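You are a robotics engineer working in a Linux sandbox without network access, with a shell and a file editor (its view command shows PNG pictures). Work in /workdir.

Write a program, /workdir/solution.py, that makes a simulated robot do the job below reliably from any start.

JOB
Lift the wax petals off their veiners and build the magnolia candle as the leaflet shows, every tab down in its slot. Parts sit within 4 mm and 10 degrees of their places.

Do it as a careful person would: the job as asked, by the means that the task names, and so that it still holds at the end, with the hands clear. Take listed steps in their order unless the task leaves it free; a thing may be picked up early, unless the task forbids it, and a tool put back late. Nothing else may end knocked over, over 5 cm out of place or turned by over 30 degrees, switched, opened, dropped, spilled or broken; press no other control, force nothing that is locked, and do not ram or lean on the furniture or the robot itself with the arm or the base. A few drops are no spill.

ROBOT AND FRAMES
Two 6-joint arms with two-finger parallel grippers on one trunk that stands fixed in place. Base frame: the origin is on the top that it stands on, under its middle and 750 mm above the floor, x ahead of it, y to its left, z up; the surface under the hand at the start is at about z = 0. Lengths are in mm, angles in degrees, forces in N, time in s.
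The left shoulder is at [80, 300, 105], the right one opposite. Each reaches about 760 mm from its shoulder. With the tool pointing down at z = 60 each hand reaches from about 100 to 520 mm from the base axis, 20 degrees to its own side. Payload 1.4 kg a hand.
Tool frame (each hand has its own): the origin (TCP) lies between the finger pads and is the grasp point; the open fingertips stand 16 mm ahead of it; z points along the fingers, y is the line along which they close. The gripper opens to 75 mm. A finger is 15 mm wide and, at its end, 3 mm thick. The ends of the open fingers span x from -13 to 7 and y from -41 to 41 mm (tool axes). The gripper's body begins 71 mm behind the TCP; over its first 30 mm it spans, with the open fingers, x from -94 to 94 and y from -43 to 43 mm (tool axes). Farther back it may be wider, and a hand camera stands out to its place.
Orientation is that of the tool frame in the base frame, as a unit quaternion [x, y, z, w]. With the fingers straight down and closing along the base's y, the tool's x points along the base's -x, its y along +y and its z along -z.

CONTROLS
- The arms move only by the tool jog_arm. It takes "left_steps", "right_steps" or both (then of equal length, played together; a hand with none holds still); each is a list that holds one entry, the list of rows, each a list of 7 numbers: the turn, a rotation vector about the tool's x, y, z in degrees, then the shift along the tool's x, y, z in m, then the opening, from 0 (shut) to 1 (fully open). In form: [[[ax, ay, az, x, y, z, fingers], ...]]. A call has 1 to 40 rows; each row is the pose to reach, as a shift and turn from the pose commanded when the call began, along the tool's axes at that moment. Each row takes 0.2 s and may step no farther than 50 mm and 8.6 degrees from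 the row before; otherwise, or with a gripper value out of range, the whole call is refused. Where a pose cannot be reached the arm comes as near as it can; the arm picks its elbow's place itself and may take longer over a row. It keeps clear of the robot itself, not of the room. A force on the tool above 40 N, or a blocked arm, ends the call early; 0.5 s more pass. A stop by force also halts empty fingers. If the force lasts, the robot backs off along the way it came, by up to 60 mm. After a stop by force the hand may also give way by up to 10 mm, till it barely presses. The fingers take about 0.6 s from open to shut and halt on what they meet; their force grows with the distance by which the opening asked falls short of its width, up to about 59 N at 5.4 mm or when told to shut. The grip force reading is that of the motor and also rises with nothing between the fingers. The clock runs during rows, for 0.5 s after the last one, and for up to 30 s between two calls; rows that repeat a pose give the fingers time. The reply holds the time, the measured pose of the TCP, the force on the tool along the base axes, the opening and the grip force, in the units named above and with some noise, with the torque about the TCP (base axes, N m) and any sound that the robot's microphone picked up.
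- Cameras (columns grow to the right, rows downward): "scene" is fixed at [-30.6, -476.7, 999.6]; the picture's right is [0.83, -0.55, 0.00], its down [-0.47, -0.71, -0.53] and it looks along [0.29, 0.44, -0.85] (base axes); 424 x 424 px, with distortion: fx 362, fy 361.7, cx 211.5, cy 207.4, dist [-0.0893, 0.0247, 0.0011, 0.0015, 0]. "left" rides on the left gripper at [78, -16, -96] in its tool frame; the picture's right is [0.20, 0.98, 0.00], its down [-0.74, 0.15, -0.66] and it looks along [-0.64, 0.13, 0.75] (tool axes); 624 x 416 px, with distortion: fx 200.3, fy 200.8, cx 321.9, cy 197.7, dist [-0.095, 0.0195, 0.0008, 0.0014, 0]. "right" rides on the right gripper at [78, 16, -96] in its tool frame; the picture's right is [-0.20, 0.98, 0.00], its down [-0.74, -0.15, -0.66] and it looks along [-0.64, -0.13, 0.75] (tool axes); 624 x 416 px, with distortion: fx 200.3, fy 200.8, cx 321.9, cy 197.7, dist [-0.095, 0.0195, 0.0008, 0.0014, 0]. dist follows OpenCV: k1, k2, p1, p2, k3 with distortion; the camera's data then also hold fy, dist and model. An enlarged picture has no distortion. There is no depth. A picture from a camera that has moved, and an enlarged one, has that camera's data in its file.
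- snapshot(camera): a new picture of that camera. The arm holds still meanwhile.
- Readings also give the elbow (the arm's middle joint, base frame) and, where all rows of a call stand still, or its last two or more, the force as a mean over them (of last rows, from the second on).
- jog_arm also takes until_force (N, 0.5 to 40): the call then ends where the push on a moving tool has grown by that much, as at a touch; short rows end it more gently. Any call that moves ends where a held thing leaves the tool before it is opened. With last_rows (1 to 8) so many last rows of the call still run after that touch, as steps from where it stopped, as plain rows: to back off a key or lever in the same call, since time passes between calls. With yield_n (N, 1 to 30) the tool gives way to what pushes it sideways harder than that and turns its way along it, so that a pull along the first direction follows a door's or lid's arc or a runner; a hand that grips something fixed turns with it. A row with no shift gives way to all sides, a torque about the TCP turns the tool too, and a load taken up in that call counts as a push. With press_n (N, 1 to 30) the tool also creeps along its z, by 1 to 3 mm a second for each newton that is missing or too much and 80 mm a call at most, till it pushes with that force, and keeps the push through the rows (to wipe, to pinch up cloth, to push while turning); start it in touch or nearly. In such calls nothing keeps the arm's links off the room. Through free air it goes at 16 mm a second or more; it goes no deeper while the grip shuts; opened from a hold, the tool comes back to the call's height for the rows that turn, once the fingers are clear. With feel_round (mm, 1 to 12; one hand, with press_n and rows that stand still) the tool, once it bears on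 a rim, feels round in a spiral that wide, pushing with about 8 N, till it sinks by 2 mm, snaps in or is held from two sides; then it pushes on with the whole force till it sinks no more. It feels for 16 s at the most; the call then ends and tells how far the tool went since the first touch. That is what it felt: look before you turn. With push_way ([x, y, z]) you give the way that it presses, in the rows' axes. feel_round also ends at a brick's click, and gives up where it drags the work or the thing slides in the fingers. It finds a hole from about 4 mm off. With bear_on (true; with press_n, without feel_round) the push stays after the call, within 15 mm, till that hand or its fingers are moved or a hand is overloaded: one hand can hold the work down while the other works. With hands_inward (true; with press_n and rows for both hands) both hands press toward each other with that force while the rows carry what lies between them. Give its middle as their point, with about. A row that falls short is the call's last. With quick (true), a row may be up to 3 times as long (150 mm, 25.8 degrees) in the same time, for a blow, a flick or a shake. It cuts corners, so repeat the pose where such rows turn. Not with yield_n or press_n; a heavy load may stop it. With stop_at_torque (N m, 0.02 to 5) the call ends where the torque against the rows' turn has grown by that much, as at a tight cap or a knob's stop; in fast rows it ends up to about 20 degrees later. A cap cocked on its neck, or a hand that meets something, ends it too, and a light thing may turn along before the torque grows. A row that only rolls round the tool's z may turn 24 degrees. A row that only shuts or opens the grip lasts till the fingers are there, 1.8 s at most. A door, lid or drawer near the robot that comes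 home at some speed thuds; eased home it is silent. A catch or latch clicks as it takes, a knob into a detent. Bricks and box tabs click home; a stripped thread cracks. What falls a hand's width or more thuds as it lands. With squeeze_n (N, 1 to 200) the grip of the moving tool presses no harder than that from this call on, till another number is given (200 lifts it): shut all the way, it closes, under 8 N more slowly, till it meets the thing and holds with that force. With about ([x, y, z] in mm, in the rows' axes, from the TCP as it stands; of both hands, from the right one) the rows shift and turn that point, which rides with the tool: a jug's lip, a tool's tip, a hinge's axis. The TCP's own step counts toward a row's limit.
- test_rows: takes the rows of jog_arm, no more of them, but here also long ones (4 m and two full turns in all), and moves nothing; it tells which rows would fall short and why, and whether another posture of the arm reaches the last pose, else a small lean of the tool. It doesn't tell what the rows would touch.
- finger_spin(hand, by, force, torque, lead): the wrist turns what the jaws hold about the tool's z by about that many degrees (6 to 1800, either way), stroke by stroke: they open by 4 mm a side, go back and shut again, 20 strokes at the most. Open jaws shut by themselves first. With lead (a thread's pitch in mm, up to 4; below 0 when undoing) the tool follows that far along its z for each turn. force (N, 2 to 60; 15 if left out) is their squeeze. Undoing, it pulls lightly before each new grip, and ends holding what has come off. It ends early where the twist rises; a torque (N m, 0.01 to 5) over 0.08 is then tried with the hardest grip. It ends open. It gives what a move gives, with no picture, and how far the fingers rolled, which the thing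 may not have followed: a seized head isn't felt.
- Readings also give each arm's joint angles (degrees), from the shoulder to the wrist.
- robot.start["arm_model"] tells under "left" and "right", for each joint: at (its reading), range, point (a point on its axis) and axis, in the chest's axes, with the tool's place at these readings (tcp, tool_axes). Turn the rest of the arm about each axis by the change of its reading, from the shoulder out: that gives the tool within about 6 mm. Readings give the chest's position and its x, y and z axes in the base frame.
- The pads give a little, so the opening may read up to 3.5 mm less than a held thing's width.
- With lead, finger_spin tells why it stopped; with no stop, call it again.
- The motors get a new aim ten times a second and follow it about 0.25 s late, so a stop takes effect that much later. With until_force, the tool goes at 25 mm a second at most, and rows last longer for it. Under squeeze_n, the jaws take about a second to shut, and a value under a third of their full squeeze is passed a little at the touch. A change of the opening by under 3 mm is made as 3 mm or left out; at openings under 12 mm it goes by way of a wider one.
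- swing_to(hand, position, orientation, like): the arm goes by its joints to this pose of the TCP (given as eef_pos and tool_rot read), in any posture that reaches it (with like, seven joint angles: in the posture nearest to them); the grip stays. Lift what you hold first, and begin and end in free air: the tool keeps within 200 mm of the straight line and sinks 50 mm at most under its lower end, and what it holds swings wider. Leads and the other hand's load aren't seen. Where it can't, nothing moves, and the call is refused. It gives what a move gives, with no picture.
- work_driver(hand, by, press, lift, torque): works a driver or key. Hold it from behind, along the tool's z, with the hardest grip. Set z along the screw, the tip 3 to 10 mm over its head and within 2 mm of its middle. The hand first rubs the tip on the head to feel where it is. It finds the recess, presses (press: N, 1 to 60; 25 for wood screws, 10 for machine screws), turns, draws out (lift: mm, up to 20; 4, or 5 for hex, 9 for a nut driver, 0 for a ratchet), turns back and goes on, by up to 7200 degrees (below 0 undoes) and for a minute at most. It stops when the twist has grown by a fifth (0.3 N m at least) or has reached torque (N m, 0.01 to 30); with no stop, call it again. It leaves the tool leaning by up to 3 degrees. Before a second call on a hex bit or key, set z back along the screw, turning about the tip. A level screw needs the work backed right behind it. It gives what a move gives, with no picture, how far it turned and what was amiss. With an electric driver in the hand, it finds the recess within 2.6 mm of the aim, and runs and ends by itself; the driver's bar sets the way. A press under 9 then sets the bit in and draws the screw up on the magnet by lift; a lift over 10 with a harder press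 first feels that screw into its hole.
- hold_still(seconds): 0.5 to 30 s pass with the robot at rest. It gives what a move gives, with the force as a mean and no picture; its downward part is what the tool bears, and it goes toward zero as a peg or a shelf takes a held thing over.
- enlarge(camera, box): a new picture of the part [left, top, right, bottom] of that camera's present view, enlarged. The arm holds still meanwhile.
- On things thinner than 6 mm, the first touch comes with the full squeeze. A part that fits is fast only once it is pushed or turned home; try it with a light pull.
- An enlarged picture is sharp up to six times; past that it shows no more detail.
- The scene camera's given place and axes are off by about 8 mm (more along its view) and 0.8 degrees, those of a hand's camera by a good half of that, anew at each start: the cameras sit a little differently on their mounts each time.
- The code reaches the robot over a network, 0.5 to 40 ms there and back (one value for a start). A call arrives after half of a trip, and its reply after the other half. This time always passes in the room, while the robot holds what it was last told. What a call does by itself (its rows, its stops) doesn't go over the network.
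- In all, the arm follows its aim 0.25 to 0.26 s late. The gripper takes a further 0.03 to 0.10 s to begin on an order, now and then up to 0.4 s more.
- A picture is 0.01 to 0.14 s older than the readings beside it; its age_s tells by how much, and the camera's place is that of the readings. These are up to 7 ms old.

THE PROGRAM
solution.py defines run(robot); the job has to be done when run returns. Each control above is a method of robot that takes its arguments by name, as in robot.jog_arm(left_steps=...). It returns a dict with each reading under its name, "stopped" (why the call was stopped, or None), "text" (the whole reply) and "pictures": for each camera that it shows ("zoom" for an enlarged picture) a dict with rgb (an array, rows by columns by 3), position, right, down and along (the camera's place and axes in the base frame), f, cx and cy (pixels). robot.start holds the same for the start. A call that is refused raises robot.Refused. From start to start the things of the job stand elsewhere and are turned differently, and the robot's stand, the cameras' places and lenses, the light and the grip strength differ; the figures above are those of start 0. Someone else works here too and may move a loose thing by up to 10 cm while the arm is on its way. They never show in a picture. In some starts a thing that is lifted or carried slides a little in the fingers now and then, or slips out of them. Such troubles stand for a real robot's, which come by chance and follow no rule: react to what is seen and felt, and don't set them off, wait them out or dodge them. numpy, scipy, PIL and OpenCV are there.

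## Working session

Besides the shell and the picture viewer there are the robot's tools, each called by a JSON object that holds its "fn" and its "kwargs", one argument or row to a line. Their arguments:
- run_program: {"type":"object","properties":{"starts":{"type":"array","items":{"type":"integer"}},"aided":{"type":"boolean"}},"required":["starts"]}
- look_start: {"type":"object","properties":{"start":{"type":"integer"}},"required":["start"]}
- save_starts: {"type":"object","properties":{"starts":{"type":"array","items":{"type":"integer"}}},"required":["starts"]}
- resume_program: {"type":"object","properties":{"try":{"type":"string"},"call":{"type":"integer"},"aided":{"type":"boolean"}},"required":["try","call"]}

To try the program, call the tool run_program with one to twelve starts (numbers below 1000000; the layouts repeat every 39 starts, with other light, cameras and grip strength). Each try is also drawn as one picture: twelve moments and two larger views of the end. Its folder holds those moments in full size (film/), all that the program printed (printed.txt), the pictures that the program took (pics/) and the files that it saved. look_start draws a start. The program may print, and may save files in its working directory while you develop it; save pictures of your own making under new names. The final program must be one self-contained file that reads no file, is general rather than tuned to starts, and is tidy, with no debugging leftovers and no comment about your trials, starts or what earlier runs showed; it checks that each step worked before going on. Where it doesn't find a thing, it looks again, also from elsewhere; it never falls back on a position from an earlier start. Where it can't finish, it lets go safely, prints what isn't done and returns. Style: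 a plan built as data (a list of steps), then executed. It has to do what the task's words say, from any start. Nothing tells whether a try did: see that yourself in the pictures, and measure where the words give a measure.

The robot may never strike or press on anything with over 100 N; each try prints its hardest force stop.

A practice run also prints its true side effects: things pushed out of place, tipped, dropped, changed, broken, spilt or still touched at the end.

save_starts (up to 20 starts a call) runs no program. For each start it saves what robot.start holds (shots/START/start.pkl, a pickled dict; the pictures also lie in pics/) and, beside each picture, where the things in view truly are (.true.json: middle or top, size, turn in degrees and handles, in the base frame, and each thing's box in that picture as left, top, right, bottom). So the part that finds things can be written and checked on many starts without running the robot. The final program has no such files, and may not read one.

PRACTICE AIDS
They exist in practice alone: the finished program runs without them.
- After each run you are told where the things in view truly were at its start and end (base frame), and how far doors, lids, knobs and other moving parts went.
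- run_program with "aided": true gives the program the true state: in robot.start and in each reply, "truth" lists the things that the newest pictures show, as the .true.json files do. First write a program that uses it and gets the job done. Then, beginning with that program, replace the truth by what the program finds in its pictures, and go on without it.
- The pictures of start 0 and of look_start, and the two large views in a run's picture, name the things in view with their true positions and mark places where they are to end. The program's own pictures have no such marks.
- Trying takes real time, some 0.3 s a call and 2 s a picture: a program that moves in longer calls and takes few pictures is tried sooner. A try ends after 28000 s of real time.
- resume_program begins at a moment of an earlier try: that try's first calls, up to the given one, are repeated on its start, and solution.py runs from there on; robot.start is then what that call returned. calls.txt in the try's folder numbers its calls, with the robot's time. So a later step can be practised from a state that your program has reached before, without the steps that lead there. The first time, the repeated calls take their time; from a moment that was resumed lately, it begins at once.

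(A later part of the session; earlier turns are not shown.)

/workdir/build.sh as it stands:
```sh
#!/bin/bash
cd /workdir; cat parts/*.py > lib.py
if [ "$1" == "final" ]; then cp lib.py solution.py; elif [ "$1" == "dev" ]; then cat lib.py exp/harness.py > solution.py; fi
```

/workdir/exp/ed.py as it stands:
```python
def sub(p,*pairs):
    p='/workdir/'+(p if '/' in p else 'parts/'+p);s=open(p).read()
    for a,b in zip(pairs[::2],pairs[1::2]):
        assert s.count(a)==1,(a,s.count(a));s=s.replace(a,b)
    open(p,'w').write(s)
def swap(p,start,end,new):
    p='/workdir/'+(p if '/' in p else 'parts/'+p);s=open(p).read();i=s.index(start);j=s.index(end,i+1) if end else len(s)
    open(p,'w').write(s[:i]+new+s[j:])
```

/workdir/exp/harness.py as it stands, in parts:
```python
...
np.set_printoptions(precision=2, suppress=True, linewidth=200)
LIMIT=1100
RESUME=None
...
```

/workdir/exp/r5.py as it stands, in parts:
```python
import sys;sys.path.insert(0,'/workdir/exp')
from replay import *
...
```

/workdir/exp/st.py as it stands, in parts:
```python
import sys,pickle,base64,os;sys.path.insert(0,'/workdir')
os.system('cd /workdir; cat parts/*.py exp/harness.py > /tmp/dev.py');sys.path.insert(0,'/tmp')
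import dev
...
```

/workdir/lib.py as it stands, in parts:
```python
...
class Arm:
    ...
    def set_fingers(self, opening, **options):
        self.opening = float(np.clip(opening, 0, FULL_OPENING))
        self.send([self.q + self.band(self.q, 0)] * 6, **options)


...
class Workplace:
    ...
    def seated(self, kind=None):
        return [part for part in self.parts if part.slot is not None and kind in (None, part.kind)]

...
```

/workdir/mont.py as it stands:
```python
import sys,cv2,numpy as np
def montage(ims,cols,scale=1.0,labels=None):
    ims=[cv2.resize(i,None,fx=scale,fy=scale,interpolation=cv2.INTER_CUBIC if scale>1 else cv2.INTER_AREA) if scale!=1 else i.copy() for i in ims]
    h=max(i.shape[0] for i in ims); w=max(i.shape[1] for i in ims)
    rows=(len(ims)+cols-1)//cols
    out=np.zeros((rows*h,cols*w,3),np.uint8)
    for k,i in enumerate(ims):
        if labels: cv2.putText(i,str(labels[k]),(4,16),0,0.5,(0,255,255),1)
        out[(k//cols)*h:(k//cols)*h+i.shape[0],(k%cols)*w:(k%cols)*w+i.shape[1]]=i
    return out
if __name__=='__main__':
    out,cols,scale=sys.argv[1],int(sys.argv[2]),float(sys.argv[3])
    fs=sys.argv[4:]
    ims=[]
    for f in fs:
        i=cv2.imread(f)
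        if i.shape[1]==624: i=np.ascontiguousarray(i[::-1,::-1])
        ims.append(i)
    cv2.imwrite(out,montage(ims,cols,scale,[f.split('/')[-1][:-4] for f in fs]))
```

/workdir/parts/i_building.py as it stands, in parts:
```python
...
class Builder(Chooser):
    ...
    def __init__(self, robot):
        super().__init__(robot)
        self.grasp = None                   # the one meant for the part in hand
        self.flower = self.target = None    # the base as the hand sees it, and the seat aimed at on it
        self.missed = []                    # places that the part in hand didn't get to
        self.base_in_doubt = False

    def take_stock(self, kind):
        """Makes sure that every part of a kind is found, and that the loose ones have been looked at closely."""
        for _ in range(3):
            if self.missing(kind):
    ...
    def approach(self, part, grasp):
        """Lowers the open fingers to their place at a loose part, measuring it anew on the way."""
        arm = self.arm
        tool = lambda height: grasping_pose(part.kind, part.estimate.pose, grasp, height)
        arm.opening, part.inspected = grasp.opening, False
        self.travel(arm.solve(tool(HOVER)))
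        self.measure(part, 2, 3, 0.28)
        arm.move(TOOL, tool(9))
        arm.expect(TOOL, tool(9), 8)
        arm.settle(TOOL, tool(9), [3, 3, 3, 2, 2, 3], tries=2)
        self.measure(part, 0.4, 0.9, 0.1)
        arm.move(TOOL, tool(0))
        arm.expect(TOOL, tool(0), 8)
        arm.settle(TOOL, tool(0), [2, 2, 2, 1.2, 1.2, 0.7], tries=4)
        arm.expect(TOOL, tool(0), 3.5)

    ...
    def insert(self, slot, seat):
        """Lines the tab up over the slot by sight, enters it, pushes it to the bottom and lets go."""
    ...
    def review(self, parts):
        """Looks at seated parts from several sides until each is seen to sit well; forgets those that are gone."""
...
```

```bash
cd /workdir && cat ev.sh ins.sh resume.sh; ls runs | tail -20; W=200 ./ins.sh 031_start0 976 1106 | head -120
```

```text
#!/bin/bash
# ev.sh RUN [from]: the main events
grep -h "choose\|refind\|PRINT\|set_down\|insert\|TEXT\|BAD\|review" /workdir/runs/$1/log.txt | awk -v a=${2:-0} -v b=${3:-9999} '{n=substr($1,2)+0; if(n>=a&&n<=b)print}' | sed 's/ [0-9]*s\]/]/;s/  */ /g;s/stopped short: stopped in row.*held thing/held thing/;s/; the commanded pose is now.*//;s/ petal//g;s/ at \[[^]]*\]//;s/choose ->/C/;s/\([0-9]\)\.[0-9]*\([] ]\)/\1\2/g' | cut -c1-${W:-130}
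#!/bin/bash
# ins.sh RUN from to
awk -v a=$2 -v b=$3 '{n=substr($1,2)+0; if(n>=a&&n<=b)print}' /workdir/runs/$1/log.txt | sed 's/ [0-9]*s\]/]/;s/see_held ->/H/;s/see_flower ->/Fl/;s/  */ /g' | cut -c1-${W:-150}
#!/bin/bash
# resume.sh RUN:call[:calls to run] ... [hook.py]: dev build that goes on from the states saved at these calls
cd /workdir; ./build.sh dev
python3 - "$@" <<'P'
import sys,pickle,base64
R=[];hook=''
for a in sys.argv[1:]:
    if a.endswith('.py'): hook=open(a).read();continue
    run,call,*n=a.split(':');f=open('/workdir/runs/%s/states.pkl'%run,'rb');S={}
    try:
        while 1: c,b=pickle.load(f);S[c]=b
    except EOFError: pass
    c=max(k for k in S if k<=int(call));print(run,list(S),'resume at call',c);R.append((base64.b64encode(S[c]).decode(),c+int(n[0]) if n else 1200))
open('/workdir/solution.py','a').write('\nRESUME=%r\n'%R+hook)
P
021_start6
021_start7
021_start8
021_start9
022_start0
023_start9
024_start10
025_start11
026_start7
027_start2
028_start0
029_start0
029_start10
029_start11
029_start2
029_start7
029_start9
030_start0
031_start0
032_start7
[977] take_stock pink petal cpu 1 pics 0
[979] scan [ 178. -110. 7.1]
[982] identify -> [153.07 -5.72 4.73] pink petal 0.95 [132.35 15.62 8.91] yaw -43 tilt 60.4 roll -0.1
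[982] inspect -> right pink petal False 0.00 [191.2 -87.13 8.95] yaw 60 tilt -131.0 roll 0.0 low 0.00 true [141.0, -1.0, 2.0] yaw -44.0 tilt 59
[982] review 1
[984] Fl 0.36 [ 0.37 0.05 0.12 -1.31 0.65 -0.01]
[984] check_seated -> pink 1 0.06 [0.01 0.5 0.38] BAD true [351.0, 92.0, 47.0] yaw 77.0 tilt 42
[986] Fl 0.43 [ 0.25 0.21 0.07 -1.45 -0.7 -0.14]
[986] check_seated -> pink 1 0.11 [-0.02 0.07 0.17] BAD true [351.0, 92.0, 47.0] yaw 77.0 tilt 42
[988] Fl 0.45 [ 0.69 0.08 -0.21 -0.77 -0.12 -0.02]
[988] check_seated -> pink 1 0.01 [-0. 0.02 0.02] BAD true [351.0, 92.0, 47.0] yaw 77.0 tilt 42
[988] scan [ 342.47 -108.84 0. ]
[991] identify -> [352.27 27.73 4.73] pink petal 0.83 [349.9 27.87 43.57] yaw -73 tilt 41.4 roll -2.0
[993] inspect -> right pink petal True 0.94 [131.75 15.8 8.09] yaw -43 tilt 59.6 roll -0.1 low 0.20 true [141.0, -1.0, 2.0] yaw -44.0 tilt 59
[995] inspect -> right pink petal True 0.92 [351.5 26.28 41.11] yaw -73 tilt 34.4 roll -1.8 low 29.60 true [349.0, 0.0, 47.0] yaw -74.0 tilt 39
[995] choose -> pink petal None [351.5 26.28 41.11] right A phi 34 side 0 at [24.83 0. 32.2 ] cost 0.1 left 5.6
[997] measure -> 0.87 [349.35 27.41 42.86] yaw -72 tilt 38.4 roll -0.8 low 31.83
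[999] settle -> [ 0.38 0.35 -0.11 0.33 -0.53 1.22]
[1000] measure -> 0.73 [350.74 27.48 43.53] yaw -73 tilt 38.3 roll -0.1 low 32.54
[1004] settle -> [ 0.07 0.31 -0.49 0.33 -1.2 -0.7 ]
[1004] close_on [ 36. 28. 83. 71. 4. 109.] A phi 34 side 0 at [23.46 0.1 32.01] F [0. 0. 0.5]
[1007] H 0.86 w 38.20 A phi 35 side -0 at [21.7 0.2 33.15] F [-0.6 -0.2 -1.3]
[1007] insert 1 pink petal right A phi 35 side -0 at [21.7 0.2 33.15]
[1010] Fl 0.49 [ 0.72 0.01 0.14 -1.15 1.24 -0.23]
[1010] H 0.74 w 38.20 A phi 36 side 1 at [21.88 0.13 33.19] foot [-2.13 -0.7 56.02] yaw -0 tilt 1.3 roll -1.1 F [2.9 3.7 1.9]
[1012] Fl 0.44 [ 0.62 0.05 -0.18 1.07 -0. 0.37]
[1012] H 0.55 w 38.20 A phi 36 side 0 at [21.71 0.19 33.14] foot [-0.28 3.21 15.22] yaw 0 tilt 0.6 roll 0.4 F [3.4 4.1 0.7]
[1014] Fl 0.43 [ 0.5 -0.14 -0.19 1.51 -0.59 0.01]
[1014] H 0.70 w 38.20 A phi 36 side 0 at [21.44 0.22 33.14] foot [-0.74 -1.19 4.93] yaw -0 tilt 0.2 roll -0.1 F [2.1 3.9 0.7]
[1016] settle -> [ 0.04 0.19 -0.19 -0.43 0.1 0.32]
[1017] Fl 0.42 [ 0.41 -0.09 -0.17 0.58 0.02 0.05]
[1017] H 0.69 w 38.20 A phi 36 side 0 at [21.38 0.21 33.2 ] foot [ 0.27 -1.9 4.61] yaw 0 tilt 0.1 roll -0.4 F [ 0.5 -0.3 -0.6]
[1020] settle -> [-0.18 -0.12 -0.72 0.27 -0.21 -0.24]
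[1021] Fl 0.42 [ 0.42 -0.03 -0.06 0.61 -0.19 -0.02]
[1021] H 0.73 w 38.20 A phi 36 side 0 at [21.27 0.2 33.19] foot [0.84 0.22 5.03] yaw 1 tilt 0.2 roll 0.1 F [ 0.4 -0.3 -0.7]
[1023] Fl 0.38 [ 0.35 -0.01 -0.15 0.84 -0.56 -0.32]
[1023] H 0.88 w 38.20 A phi 36 side 1 at [21.32 0.22 33.26] foot [-0.11 0.47 -1.87] yaw 1 tilt 1.1 roll 0.3 F [-1.6 -1.1 0.6]
[1025] Fl 0.36 [ 0.57 -0.23 -0.4 1.37 -0.27 0.38]
[1025] H 0.77 w 38.20 A phi 36 side 0 at [21.37 0.19 33.04] foot [-0.46 0.16 -7.35] yaw 0 tilt -0.3 roll 0.3 F [2.8 4. 1.6]
[1025] enter -> True 0
[1027] Fl 0.35 [ 0.35 -0.35 -0.22 -0.47 0.55 -0.28]
[1027] H 0.83 w 38.20 A phi 35 side 0 at [21.45 0.16 33.05] foot [ -0.06 -0.32 -11.2 ] yaw -0 tilt -0.4 roll 0.4 F [ 0.3 -0.1 1.6]
[1030] Fl 0.43 [ 0.51 -0.08 0.05 -0.54 1.04 0.33]
[1030] check_seated -> pink 1 0.80 [-0.04 0.75 0.85] ok true [347.0, 79.0, 52.0] yaw 72.0 tilt 4
[1030] take_stock pink petal cpu 10 pics 22
[1030] choose -> pink petal 1 [ 5.73 17.64 36.87] left B phi -38 side 0 at [16.86 -0. 29.24] cost 12.8 left 4.1
[1036] Fl 0.37 [-0.71 0.57 -0.36 -2.45 -2.19 -1.2 ]
[1038] settle -> [ 0.28 -0.03 0.24 0.37 -0.2 -0.48]
[1039] Fl 0.35 [-0.75 0.59 -0.36 -1.49 -1.02 -0.97]
[1042] settle -> [0. 0.47 0.57 0.64 0.56 0.53]
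[1043] Fl 0.29 [-0.57 0.29 -0.32 -1.11 -0.42 -0.6 ]
[1045] settle -> [-0. -0.1 0.18 0.03 0.55 -0.81]
[1045] close_on [-24. 16. 100. 59. -40. 84.] B phi -38 side 0 at [16.26 -0.08 30.01] F [-2.1 0.9 0.3]
[1048] H 0.87 w 38.20 B phi -38 side -0 at [16.61 0.28 30.67] F [-0.6 0.2 -1.4]
[1048] insert 2 pink petal left B phi -38 side -0 at [16.61 0.28 30.67]
[1050] Fl 0.44 [-0.32 0.1 0. -0.03 -0.99 0.45]
[1050] H 0.70 w 38.20 B phi -38 side -0 at [16.91 0.21 30.81] foot [-0.38 -1.03 56.23] yaw 0 tilt 0.4 roll -0.8 F [3.6 0.2 1.9]
[1052] Fl 0.42 [-0.2 0.23 0.21 0.48 -0.33 -0.11]
[1052] H 0.77 w 38.20 B phi -38 side -0 at [16.91 0.17 30.93] foot [ 3.3 3.41 13.58] yaw -1 tilt -1.1 roll 0.2 F [-0.3 -0.4 1.6]
[1054] Fl 0.41 [-0.06 0.18 0.37 0.68 0.76 -0.21]
[1054] H 0.74 w 38.20 B phi -38 side -0 at [16.89 0.2 30.87] foot [0.49 1.01 3.75] yaw -0 tilt -0.2 roll -0.0 F [-0.1 -0.1 2.6]
[1056] settle -> [-0.24 0.22 0.17 0.43 0.28 -0.83]
[1057] Fl 0.40 [-0.06 0.16 0.21 -0.09 -0.15 -0.01]
[1057] H 0.82 w 38.20 B phi -38 side -0 at [16.89 0.34 30.87] foot [-0.54 -0.57 4.37] yaw 0 tilt -0.0 roll -0.1 F [ 0.5 0.4 -0.2]
[1058] settle -> [ 0.23 -0.16 -0.46 -0.05 -0.34 -0.02]
[1059] Fl 0.42 [-0.22 0.22 0.24 -0.17 -0.41 0.01]
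[1059] H 0.90 w 38.20 B phi -38 side -1 at [16.92 0.42 30.87] foot [-0.64 -0.29 4.4 ] yaw 0 tilt -0.0 roll 0.3 F [ 0.2 -0.5 0.1]
[1061] Fl 0.42 [-0.13 0.14 0.17 -0.07 -0.27 -0.33]
[1061] H 0.54 w 38.20 B phi -37 side -1 at [17.09 0.44 30.64] foot [-0.35 -0.56 -2. ] yaw 0 tilt 0.1 roll -0.0 F [-0.7 0.8 1. ]
[1063] Fl 0.40 [-0.21 0.08 -0.04 -1.02 -1.71 -0.35]
[1063] H 0.74 w 38.20 B phi -36 side -1 at [16.92 0.46 30.54] foot [-0.69 0.22 -5.42] yaw -0 tilt 0.7 roll 0.2 F [1.4 0.5 2.8]
[1063] enter -> True 0
[1065] Fl 0.42 [-0.18 0.02 -0. -0.59 -0.9 -0.63]
[1065] H 0.77 w 38.20 B phi -36 side -0 at [16.8 0.41 30.5 ] foot [ -0.76 0.19 -11.82] yaw 0 tilt 0.6 roll 0.1 F [-1.4 1.8 4.1]
[1068] Fl 0.54 [-0.12 0.26 0.11 0.16 -0.24 0.14]
[1068] check_seated -> pink 2 0.62 [0.17 0.28 0.91] ok true [306.0, 66.0, 52.0] yaw 144.0 tilt 4
[1068] take_stock pink petal cpu 14 pics 35
[1068] choose -> pink petal None [131.75 15.8 8.09] right A phi 34 side 0 at [24.83 0. 32.2 ] cost 1.8 left 1.5
[1072] measure -> 0.89 [130.93 15.81 7.97] yaw -43 tilt 60.5 roll -0.2 low -0.34
[1073] settle -> [ 0.03 0.24 0.01 -0.04 0.24 0.42]
[1074] measure -> 0.86 [132.81 15.6 8.03] yaw -43 tilt 60.5 roll -0.1 low -0.28
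[1079] settle -> [ 0.11 -0.14 0.08 0.51 0.04 -0.87]
[1079] close_on [ 46. 12. 127. 45. 26. 90.] A phi 34 side -0 at [23.56 -0.41 32.52] F [-0.7 1.4 0.3]
[1082] H 0.89 w 38.20 A phi 34 side 1 at [23.91 0.09 32.48] F [-0.1 0. -1.4]
[1082] insert 1 pink petal right A phi 34 side 1 at [23.91 0.09 32.48]
[1085] Fl 0.42 [ 0.68 -0.35 -0.19 -0.47 1.08 -0.08]
[1085] H 0.72 w 38.20 A phi 34 side 1 at [23.91 0.22 32.55] foot [-0.46 -4.58 56.03] yaw -1 tilt 0.9 roll -0.0 F [4. 4.3 1.2]
[1087] Fl 0.38 [ 0.72 -0.11 0.04 -1.14 2.06 0.72]
[1087] H 0.60 w 38.20 A phi 34 side 1 at [23.62 0.26 32.59] foot [-0.16 -0.57 13.64] yaw -0 tilt 0.1 roll 0.0 F [4.1 3.2 1.7]
[1089] Fl 0.38 [ 0.52 -0.16 0.28 -1.41 1.56 -0.12]
[1089] H 0.70 w 38.20 A phi 34 side 1 at [23.47 0.3 32.67] foot [ 1.6 -0.52 5.22] yaw -0 tilt -0.5 roll 0.1 F [1.4 0.5 1.7]
[1095] settle -> [-0.69 -0.88 1.94 -0.07 -0.45 -0.13]
[1096] Fl 0.39 [ 0.45 -0.14 0.08 0.48 0.38 -0.23]
[1096] H 0.68 w 38.20 A phi 34 side 0 at [23.48 0.31 32.67] foot [1.66 2.03 5.24] yaw -2 tilt -0.5 roll 1.1 F [-0.3 0.3 -0.7]
[1102] settle -> [-0.45 -0.47 2.02 0.16 0.07 -0.13]
[1103] Fl 0.39 [ 0.5 -0.15 0.02 0.27 0.49 -0.08]
[1103] H 0.72 w 38.20 A phi 34 side 0 at [23.45 0.33 32.69] foot [ 0.52 -0.37 4.98] yaw -2 tilt -0.1 roll 0.6 F [0.9 0.5 0.6]
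[1105] Fl 0.38 [ 0.38 -0.11 0.05 0.11 0.12 -0.2 ]
[1105] H 0.87 w 38.20 A phi 33 side 1 at [23.41 0.33 32.51] foot [-0.47 0.08 -5.43] yaw -2 tilt 0.5 roll 1.0 F [-0.8 -2. 0.2]
[1105] enter -> True 0
```

```bash
cd /workdir && cat shot.py | head -40; python3 shot.py 031_start0 984 986 988 991 995 1030 -c 3 -s 0.9; W=200 ./ins.sh 029_start0 900 980 | grep -v "Fl \|settle"
```

```text
#!/usr/bin/env python3
"""shot.py RUN call call ... [-n no overlay] [-s scale] [-c cols]"""
import sys,pickle,cv2,numpy as np,glob
from mont import montage
def load(run):
    out={}
    with open((run if run.startswith('/') else '/workdir/runs/'+run)+'/shots.pkl','rb') as f:
        while 1:
            try: r=pickle.load(f);out[r['call']]=r
            except EOFError: return out
def image(r,overlay=True,scale=1):
    im=cv2.resize(cv2.imdecode(r['jpg'],1),None,fx=scale,fy=scale,interpolation=cv2.INTER_CUBIC)
    if overlay:
        for c,f in zip([(255,0,0),(0,0,255),(0,255,255),(255,255,0),(255,0,255)]*9,r['fits']):
            for u in f['uv']: cv2.circle(im,tuple(np.round(((u+.5)*scale-.5)*16).astype(int)),14,c,-1,cv2.LINE_AA,4)
    return np.ascontiguousarray(im[::-1,::-1])
if __name__=='__main__':
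    a=sys.argv[1:];ov='-n' not in a;a=[x for x in a if x!='-n'];sc,cols=1,3
    if '-s' in a: i=a.index('-s');sc=float(a[i+1]);del a[i:i+2]
    if '-c' in a: i=a.index('-c');cols=int(a[i+1]);del a[i:i+2]
    ims=[];lab=[]
    for x in a:
        if '_' in x or '/' in x: S=load(x);continue
        c=max(k for k in S if k<=int(x));ims.append(image(S[c],ov,sc));lab.append('%d '%c+' '.join('%.2f'%f['score'] for f in S[c]['fits']))
    cv2.imwrite('/workdir/v/s.png',montage(ims,min(cols,len(ims)),1,lab))
[900] H 0.73 w 38.00 A phi 43 side -0 at [23.21 0.36 33.64] foot [-1.23 -0.99 5.32] yaw -1 tilt 3.7 roll -0.4 F [ 0. -0.4 0. ]
[904] H 0.69 w 38.00 A phi 43 side -0 at [23.3 0.44 33.72] foot [-0.94 0.39 4.8 ] yaw -1 tilt 1.1 roll -1.2 F [1.9 2.2 0. ]
[911] H 0.71 w 38.00 A phi 44 side -0 at [23.37 0.46 33.63] foot [-0.51 0.13 5.89] yaw -3 tilt 1.7 roll -0.6 F [ 1.3 0.9 -0.6]
[913] H 0.69 w 38.00 A phi 49 side 0 at [22.83 0.59 33.94] foot [-2.72 0.38 2.38] yaw -3 tilt 7.2 roll -0.3 F [-1.3 -1.1 1.8]
[914] enter -> False -0.80
[914] PRINT seat pink petal 4 of 5: the pink petal didn't enter its slot
[914] back_off 38.00
[916] set_down [107.24 -24.86 7.86] yaw -30 tilt 59.8 roll 0.0
[921] take_stock pink petal cpu 115 pics 292
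[923] inspect -> right pink petal True 0.94 [108.06 -24.37 7.73] yaw -28 tilt 59.6 roll -0.5 low -0.20 true [119.0, -36.0, 2.0] yaw -29.0 tilt 59
[923] choose -> pink petal None [108.06 -24.37 7.73] right A phi 40 side 0 at [25.14 0. 32.5 ] cost 5.3 left 5.3
[925] measure -> 0.83 [106.23 -24.76 8.41] yaw -27 tilt 60.7 roll -0.1 low -0.16
[927] measure -> 0.83 [107.45 -24.73 8.42] yaw -27 tilt 60.7 roll 0.0 low -0.14
[928] close_on [ 49. 10. 126. 52. 20. 76.] A phi 40 side 0 at [24.85 -0.33 33.14] F [0.9 0. 3.2]
[931] H 0.90 w 38.00 A phi 40 side 4 at [24.76 0.43 32.84] F [-0.4 -0.1 -2.2]
[931] insert 1 pink petal right A phi 40 side 4 at [24.76 0.43 32.84]
[932] STOPPED jog_arm stopped in row 9 (right hand): the held thing left the tool; the commanded pose is now the measured one
[933] PRINT seat pink petal 4 of 5: the right arm stopped short: stopped in row 9 (right hand): the held thing left the tool; the commanded pose is now the measured one
[933] back_off 0.00
[936] take_stock pink petal cpu 118 pics 296
[936] scan [192.69 51.31 0. ]
[939] identify -> [102.09 -17.77 4.73] pink petal 0.79 [137.25 -34.69 4.01] yaw -29 tilt -119.0 roll 1.3
[941] inspect -> right pink petal True 0.93 [134.67 -34.97 4.98] yaw -29 tilt -118.4 roll 0.4 low 1.94 true [108.0, -25.0, 9.0] yaw 149.0 tilt 119
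[941] choose -> pink petal None [349.51 69.74 37.43] left A phi -32 side 0 at [20.49 0. 31.58] cost 9.0 left 5.3
[945] measure -> 0.83 [344.24 68.43 36.14] yaw 73 tilt 6.6 roll 0.6 low 23.38
[947] measure -> 0.69 [344.72 67.88 36.29] yaw 73 tilt 6.7 roll 0.4 low 23.55
[949] close_on [-14. 21. 105. 59. -36. -82.] A phi -32 side 0 at [19.94 0.64 31.78] F [-0.6 1. -0.5]
[951] STOPPED jog_arm stopped in row 6 (left hand): the held thing left the tool; the commanded pose is now the measured one
[952] PRINT seat pink petal 4 of 5: the left arm stopped short: stopped in row 6 (left hand): the held thing left the tool; the commanded pose is now the measured one
[952] back_off 11.50
[955] take_stock pink petal cpu 123 pics 301
[955] scan [342.69 51.31 0. ]
[958] identify -> [376.36 98.6 4.73] pink petal 0.77 [348.61 69.54 36.25] yaw 74 tilt 3.5 roll -1.8
[962] inspect -> left pink petal True 0.73 [348.32 70.06 35.73] yaw 74 tilt 5.1 roll -0.8 low 22.97 true [346.0, 79.0, 52.0] yaw 72.0 tilt 4
[962] choose -> pink petal None [134.67 -34.97 4.98] right B phi -131 side 0 at [-0.33 0. -3.88] TAB cost 10.1 left 5.3
[966] measure -> 0.89 [134.38 -35.03 3.22] yaw -29 tilt -118.7 roll 0.7 low -0.05
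[968] measure -> 0.86 [135.9 -35.16 2.78] yaw -29 tilt -118.6 roll 0.7 low -0.48
[969] close_on [ 55. 6. 127. 51. 12. 85.] B phi -131 side 0 at [-0.32 -0.26 -2.8 ] F [0.2 0.5 1.7]
[972] H 0.91 w 9.70 B phi -131 side 0 at [-0.48 -0.02 -2.72] F [ 0.8 -0.3 -2.9]
[972] set_down [191.2 -87.13 8.95] yaw 60 tilt -131.0 roll 0.0
[976] take_stock pink petal cpu 131 pics 308
[978] inspect -> right pink petal True 0.89 [192.18 -86.44 11.27] yaw 59 tilt -132.8 roll 0.1 low 1.37 true [171.0, -108.0, 10.0] yaw -122.0 tilt 132
[978] choose -> pink petal None [192.18 -86.44 11.27] left B phi 180 side 0 at [-0. -0.5 -3.5] TAB cost 10.3 left 5.3
```

View /workdir/v/s.png

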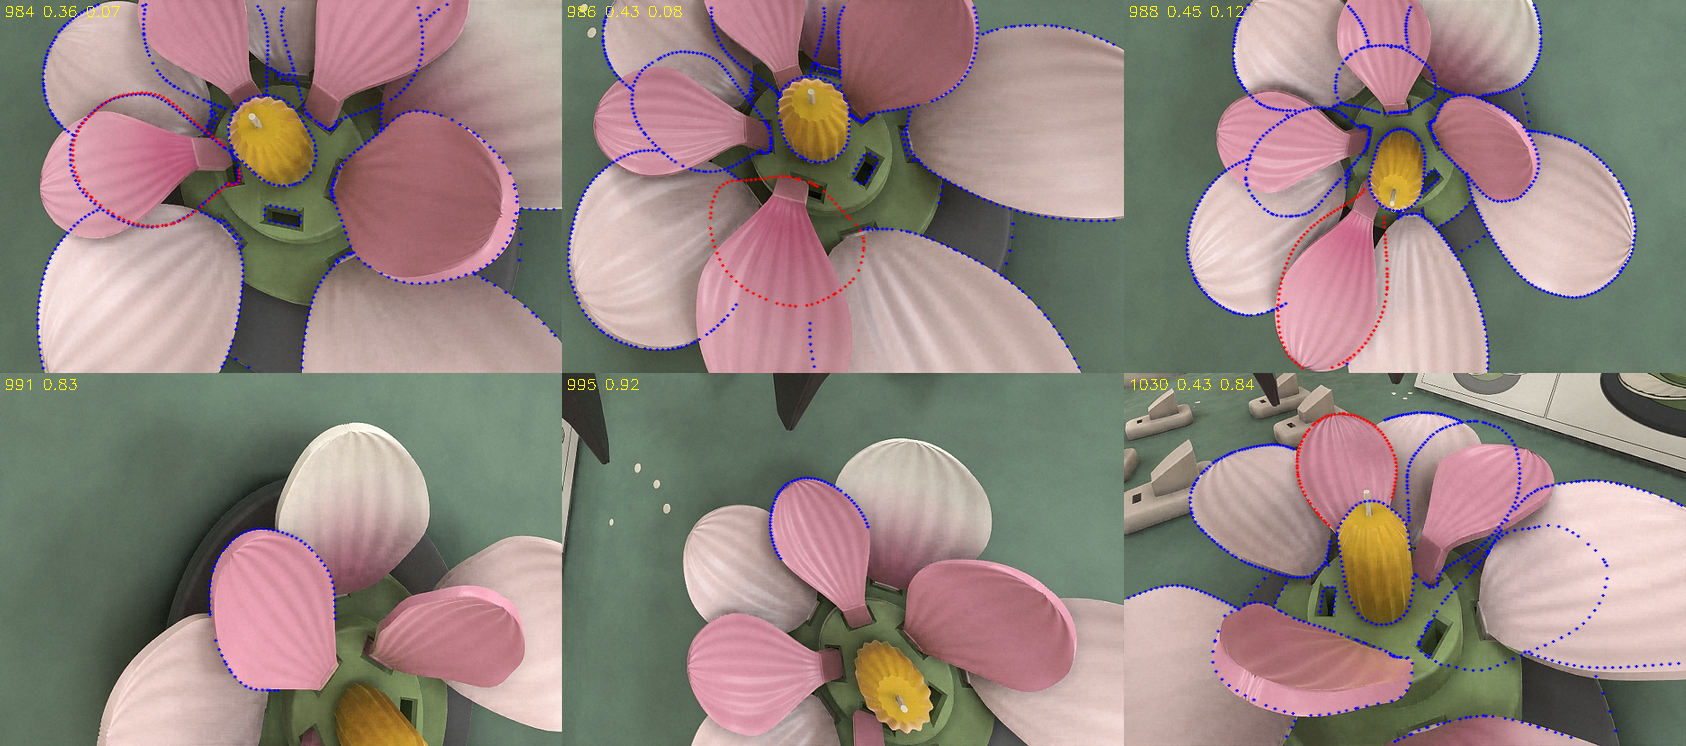

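```bash
cd /workdir && cat > /tmp/e.py <<'E'
import sys; sys.path.insert(0,'/workdir/exp')
from ed import *
sub('i_building.py',
'''        self.base_in_doubt = False

    def take_stock(self, kind):
        """Makes sure that every part of a kind is found, and that the loose ones have been looked at closely."""
''','''        self.base_in_doubt = self.flower_in_doubt = False

    def take_stock(self, kind):
        """Makes sure that every part of a kind is found, and that the loose ones have been looked at closely."""
        if self.flower_in_doubt and self.seated():
            self.review(self.seated())
        self.flower_in_doubt = False
''',
'''        arm = self.arm
        if self.held:
            arm.set_fingers(0)
''','''        arm, self.flower_in_doubt = self.arm, True
        if self.held:
            arm.set_fingers(0)
''')
sub('exp/harness.py','LIMIT=1100','LIMIT=1700')
E
python3 /tmp/e.py; cat > /tmp/hook.py <<'E'
def hook(b): b.flower_in_doubt=True
E
./resume.sh 029_start0:976:500 /tmp/hook.py
```

```text
029_start0 [128, 163, 178, 198, 200, 207, 264, 291, 319, 348, 356, 377, 405, 438, 462, 492, 510, 544, 557, 580, 612, 626, 728, 847, 921, 936, 955, 976, 993, 1013, 1029, 1051, 1086] resume at call 976
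```

{"fn": "resume_program", "kwargs": {
  "try": "029_start0",
  "call": 976,
  "aided": true
}}

```text
start 0: the program ran to its end; ended at 1917 s after 292 calls; force stops 0; side effects: none; picture: runs/033_start0/film.png
truly, at the start (base frame, mm): large white petal middle [193.0, 114.0, 2.0], turned 24.0 degrees; large white petal middle [171.0, 290.0, 5.0], turned 96.0 degrees; large white petal middle [296.0, 485.0, 2.0], turned -126.0 degrees; large white petal middle [479.0, 293.0, 2.0], turned 84.0 degrees; large white petal middle [463.0, 111.0, 2.0], turned 150.0 degrees; small pink petal middle [456.0, -45.0, 2.0], turned -165.0 degrees; small pink petal middle [242.0, 24.0, 2.0], turned 12.0 degrees; small pink petal middle [253.0, -343.0, 2.0], turned 84.0 degrees; small pink petal middle [338.0, -51.0, 2.0], turned 81.0 degrees; small pink petal middle [153.0, -120.0, 2.0], turned 80.0 degrees; yellow candle heart middle [501.0, -409.0, 26.0], turned 30.0 degrees; peg block middle [395.0, -325.0, 8.0], turned -90.0 degrees; large casting veiner middle [399.0, 330.0, 19.0], turned 0.0 degrees; large casting veiner middle [399.0, 245.0, 19.0], turned 0.0 degrees; small casting veiner middle [392.0, -240.0, 22.0], turned 0.0 degrees; small casting veiner middle [267.0, -295.0, 22.0], turned 0.0 degrees
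truly, at the end (base frame, mm): large white petal middle [316.0, -13.0, 39.0], turned -108.0 degrees; large white petal middle [317.0, 104.0, 39.0], turned 108.0 degrees; large white petal middle [384.0, 82.0, 39.0], turned 36.0 degrees; large white petal middle [385.0, 9.0, 39.0], turned -36.0 degrees; large white petal middle [274.0, 45.0, 39.0], turned 180.0 degrees; small pink petal middle [346.0, 11.0, 52.0], turned -72.0 degrees; small pink petal middle [371.0, 45.0, 52.0], turned 0.0 degrees; small pink petal middle [306.0, 66.0, 52.0], turned 144.0 degrees; small pink petal middle [346.0, 79.0, 52.0], turned 72.0 degrees; small pink petal middle [306.0, 24.0, 52.0], turned -144.0 degrees; yellow candle heart middle [335.0, 45.0, 50.0], turned 96.0 degrees; large casting veiner middle [274.0, 385.0, 19.0], turned 0.0 degrees; large casting veiner middle [216.0, 300.0, 19.0], turned -14.0 degrees; small casting veiner middle [267.0, -295.0, 22.0], turned 0.0 degrees; large casting veiner middle [274.0, 215.0, 19.0], turned 0.0 degrees; large casting veiner middle [399.0, 330.0, 19.0], turned 0.0 degrees
The magnolia candle is built.
```

```bash
cd /workdir && ./ev.sh 033_start0 | head -50; ./build.sh dev
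```

```text
[977] review 9
[979] check_seated -> white 2 0 [0 0 0] ok | white 0 0 [-0 0 0] ok | white 3 0 [-0 0 0] ok | white 4 0 [0 0 0] ok | white 1 0 [0 0
[981] check_seated -> pink 0 0 [-0 0 0] BAD | pink 4 0 [-0 0 0 ] BAD |
[983] check_seated -> pink 0 0 [-0 0 0 ] BAD | pink 4 0 [0 0 0] BAD |
[1008] review 1
[1010] check_seated -> pink 1 0 [0 0 0] BAD true [351.0, 92.0, 47] yaw 77 tilt 42
[1012] check_seated -> pink 1 0 [-0 0 0] BAD true [351.0, 92.0, 47] yaw 77 tilt 42
[1014] check_seated -> pink 1 0 [-0 0 0] BAD true [351.0, 92.0, 47] yaw 77 tilt 42
[1046] C pink None [365 51 43] left A phi 58 side 0 cost 1 left 7.8
[1055] set_down [232 155 7] yaw -150 tilt 59 roll 0.0
[1063] C pink None [351 27 46] left A phi 64 side 0 cost 2 left 7.8
[1073] set_down [272 -48 7] yaw -150 tilt 59 roll 0.0
[1084] C pink None [354 75 47] left A phi 40 side 0 cost 4 left 7.8
[1096] insert 4 pink left A phi 42 side 1
[1115] C pink None [231 155 7] left A phi 34 side 0 cost 6 left 6.6
[1128] insert 0 pink left A phi 34 side 0
[1142] C pink None [133 15 9] right A phi 40 side 0 cost 5 left 5.6
[1152] insert 1 pink right A phi 40 side -1
[1171] C pink 1 [ 5 17 36] left B phi -38 side 0 cost 12 left 4.1
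[1187] insert 2 pink left B phi -38 side -1
[1214] C pink None [273 -47 10] left B phi 34 side 0 cost 2 left 1.5
[1222] set_down [ 183 -144 7] yaw 120 tilt 59 roll 0.0
[1233] C pink None [ 182 -141 12] right A phi 40 side 0 cost 1 left 1.5
[1246] insert 1 pink right A phi 39 side 1
[1264] review 11
[1268] PRINT The magnolia candle is built.
```

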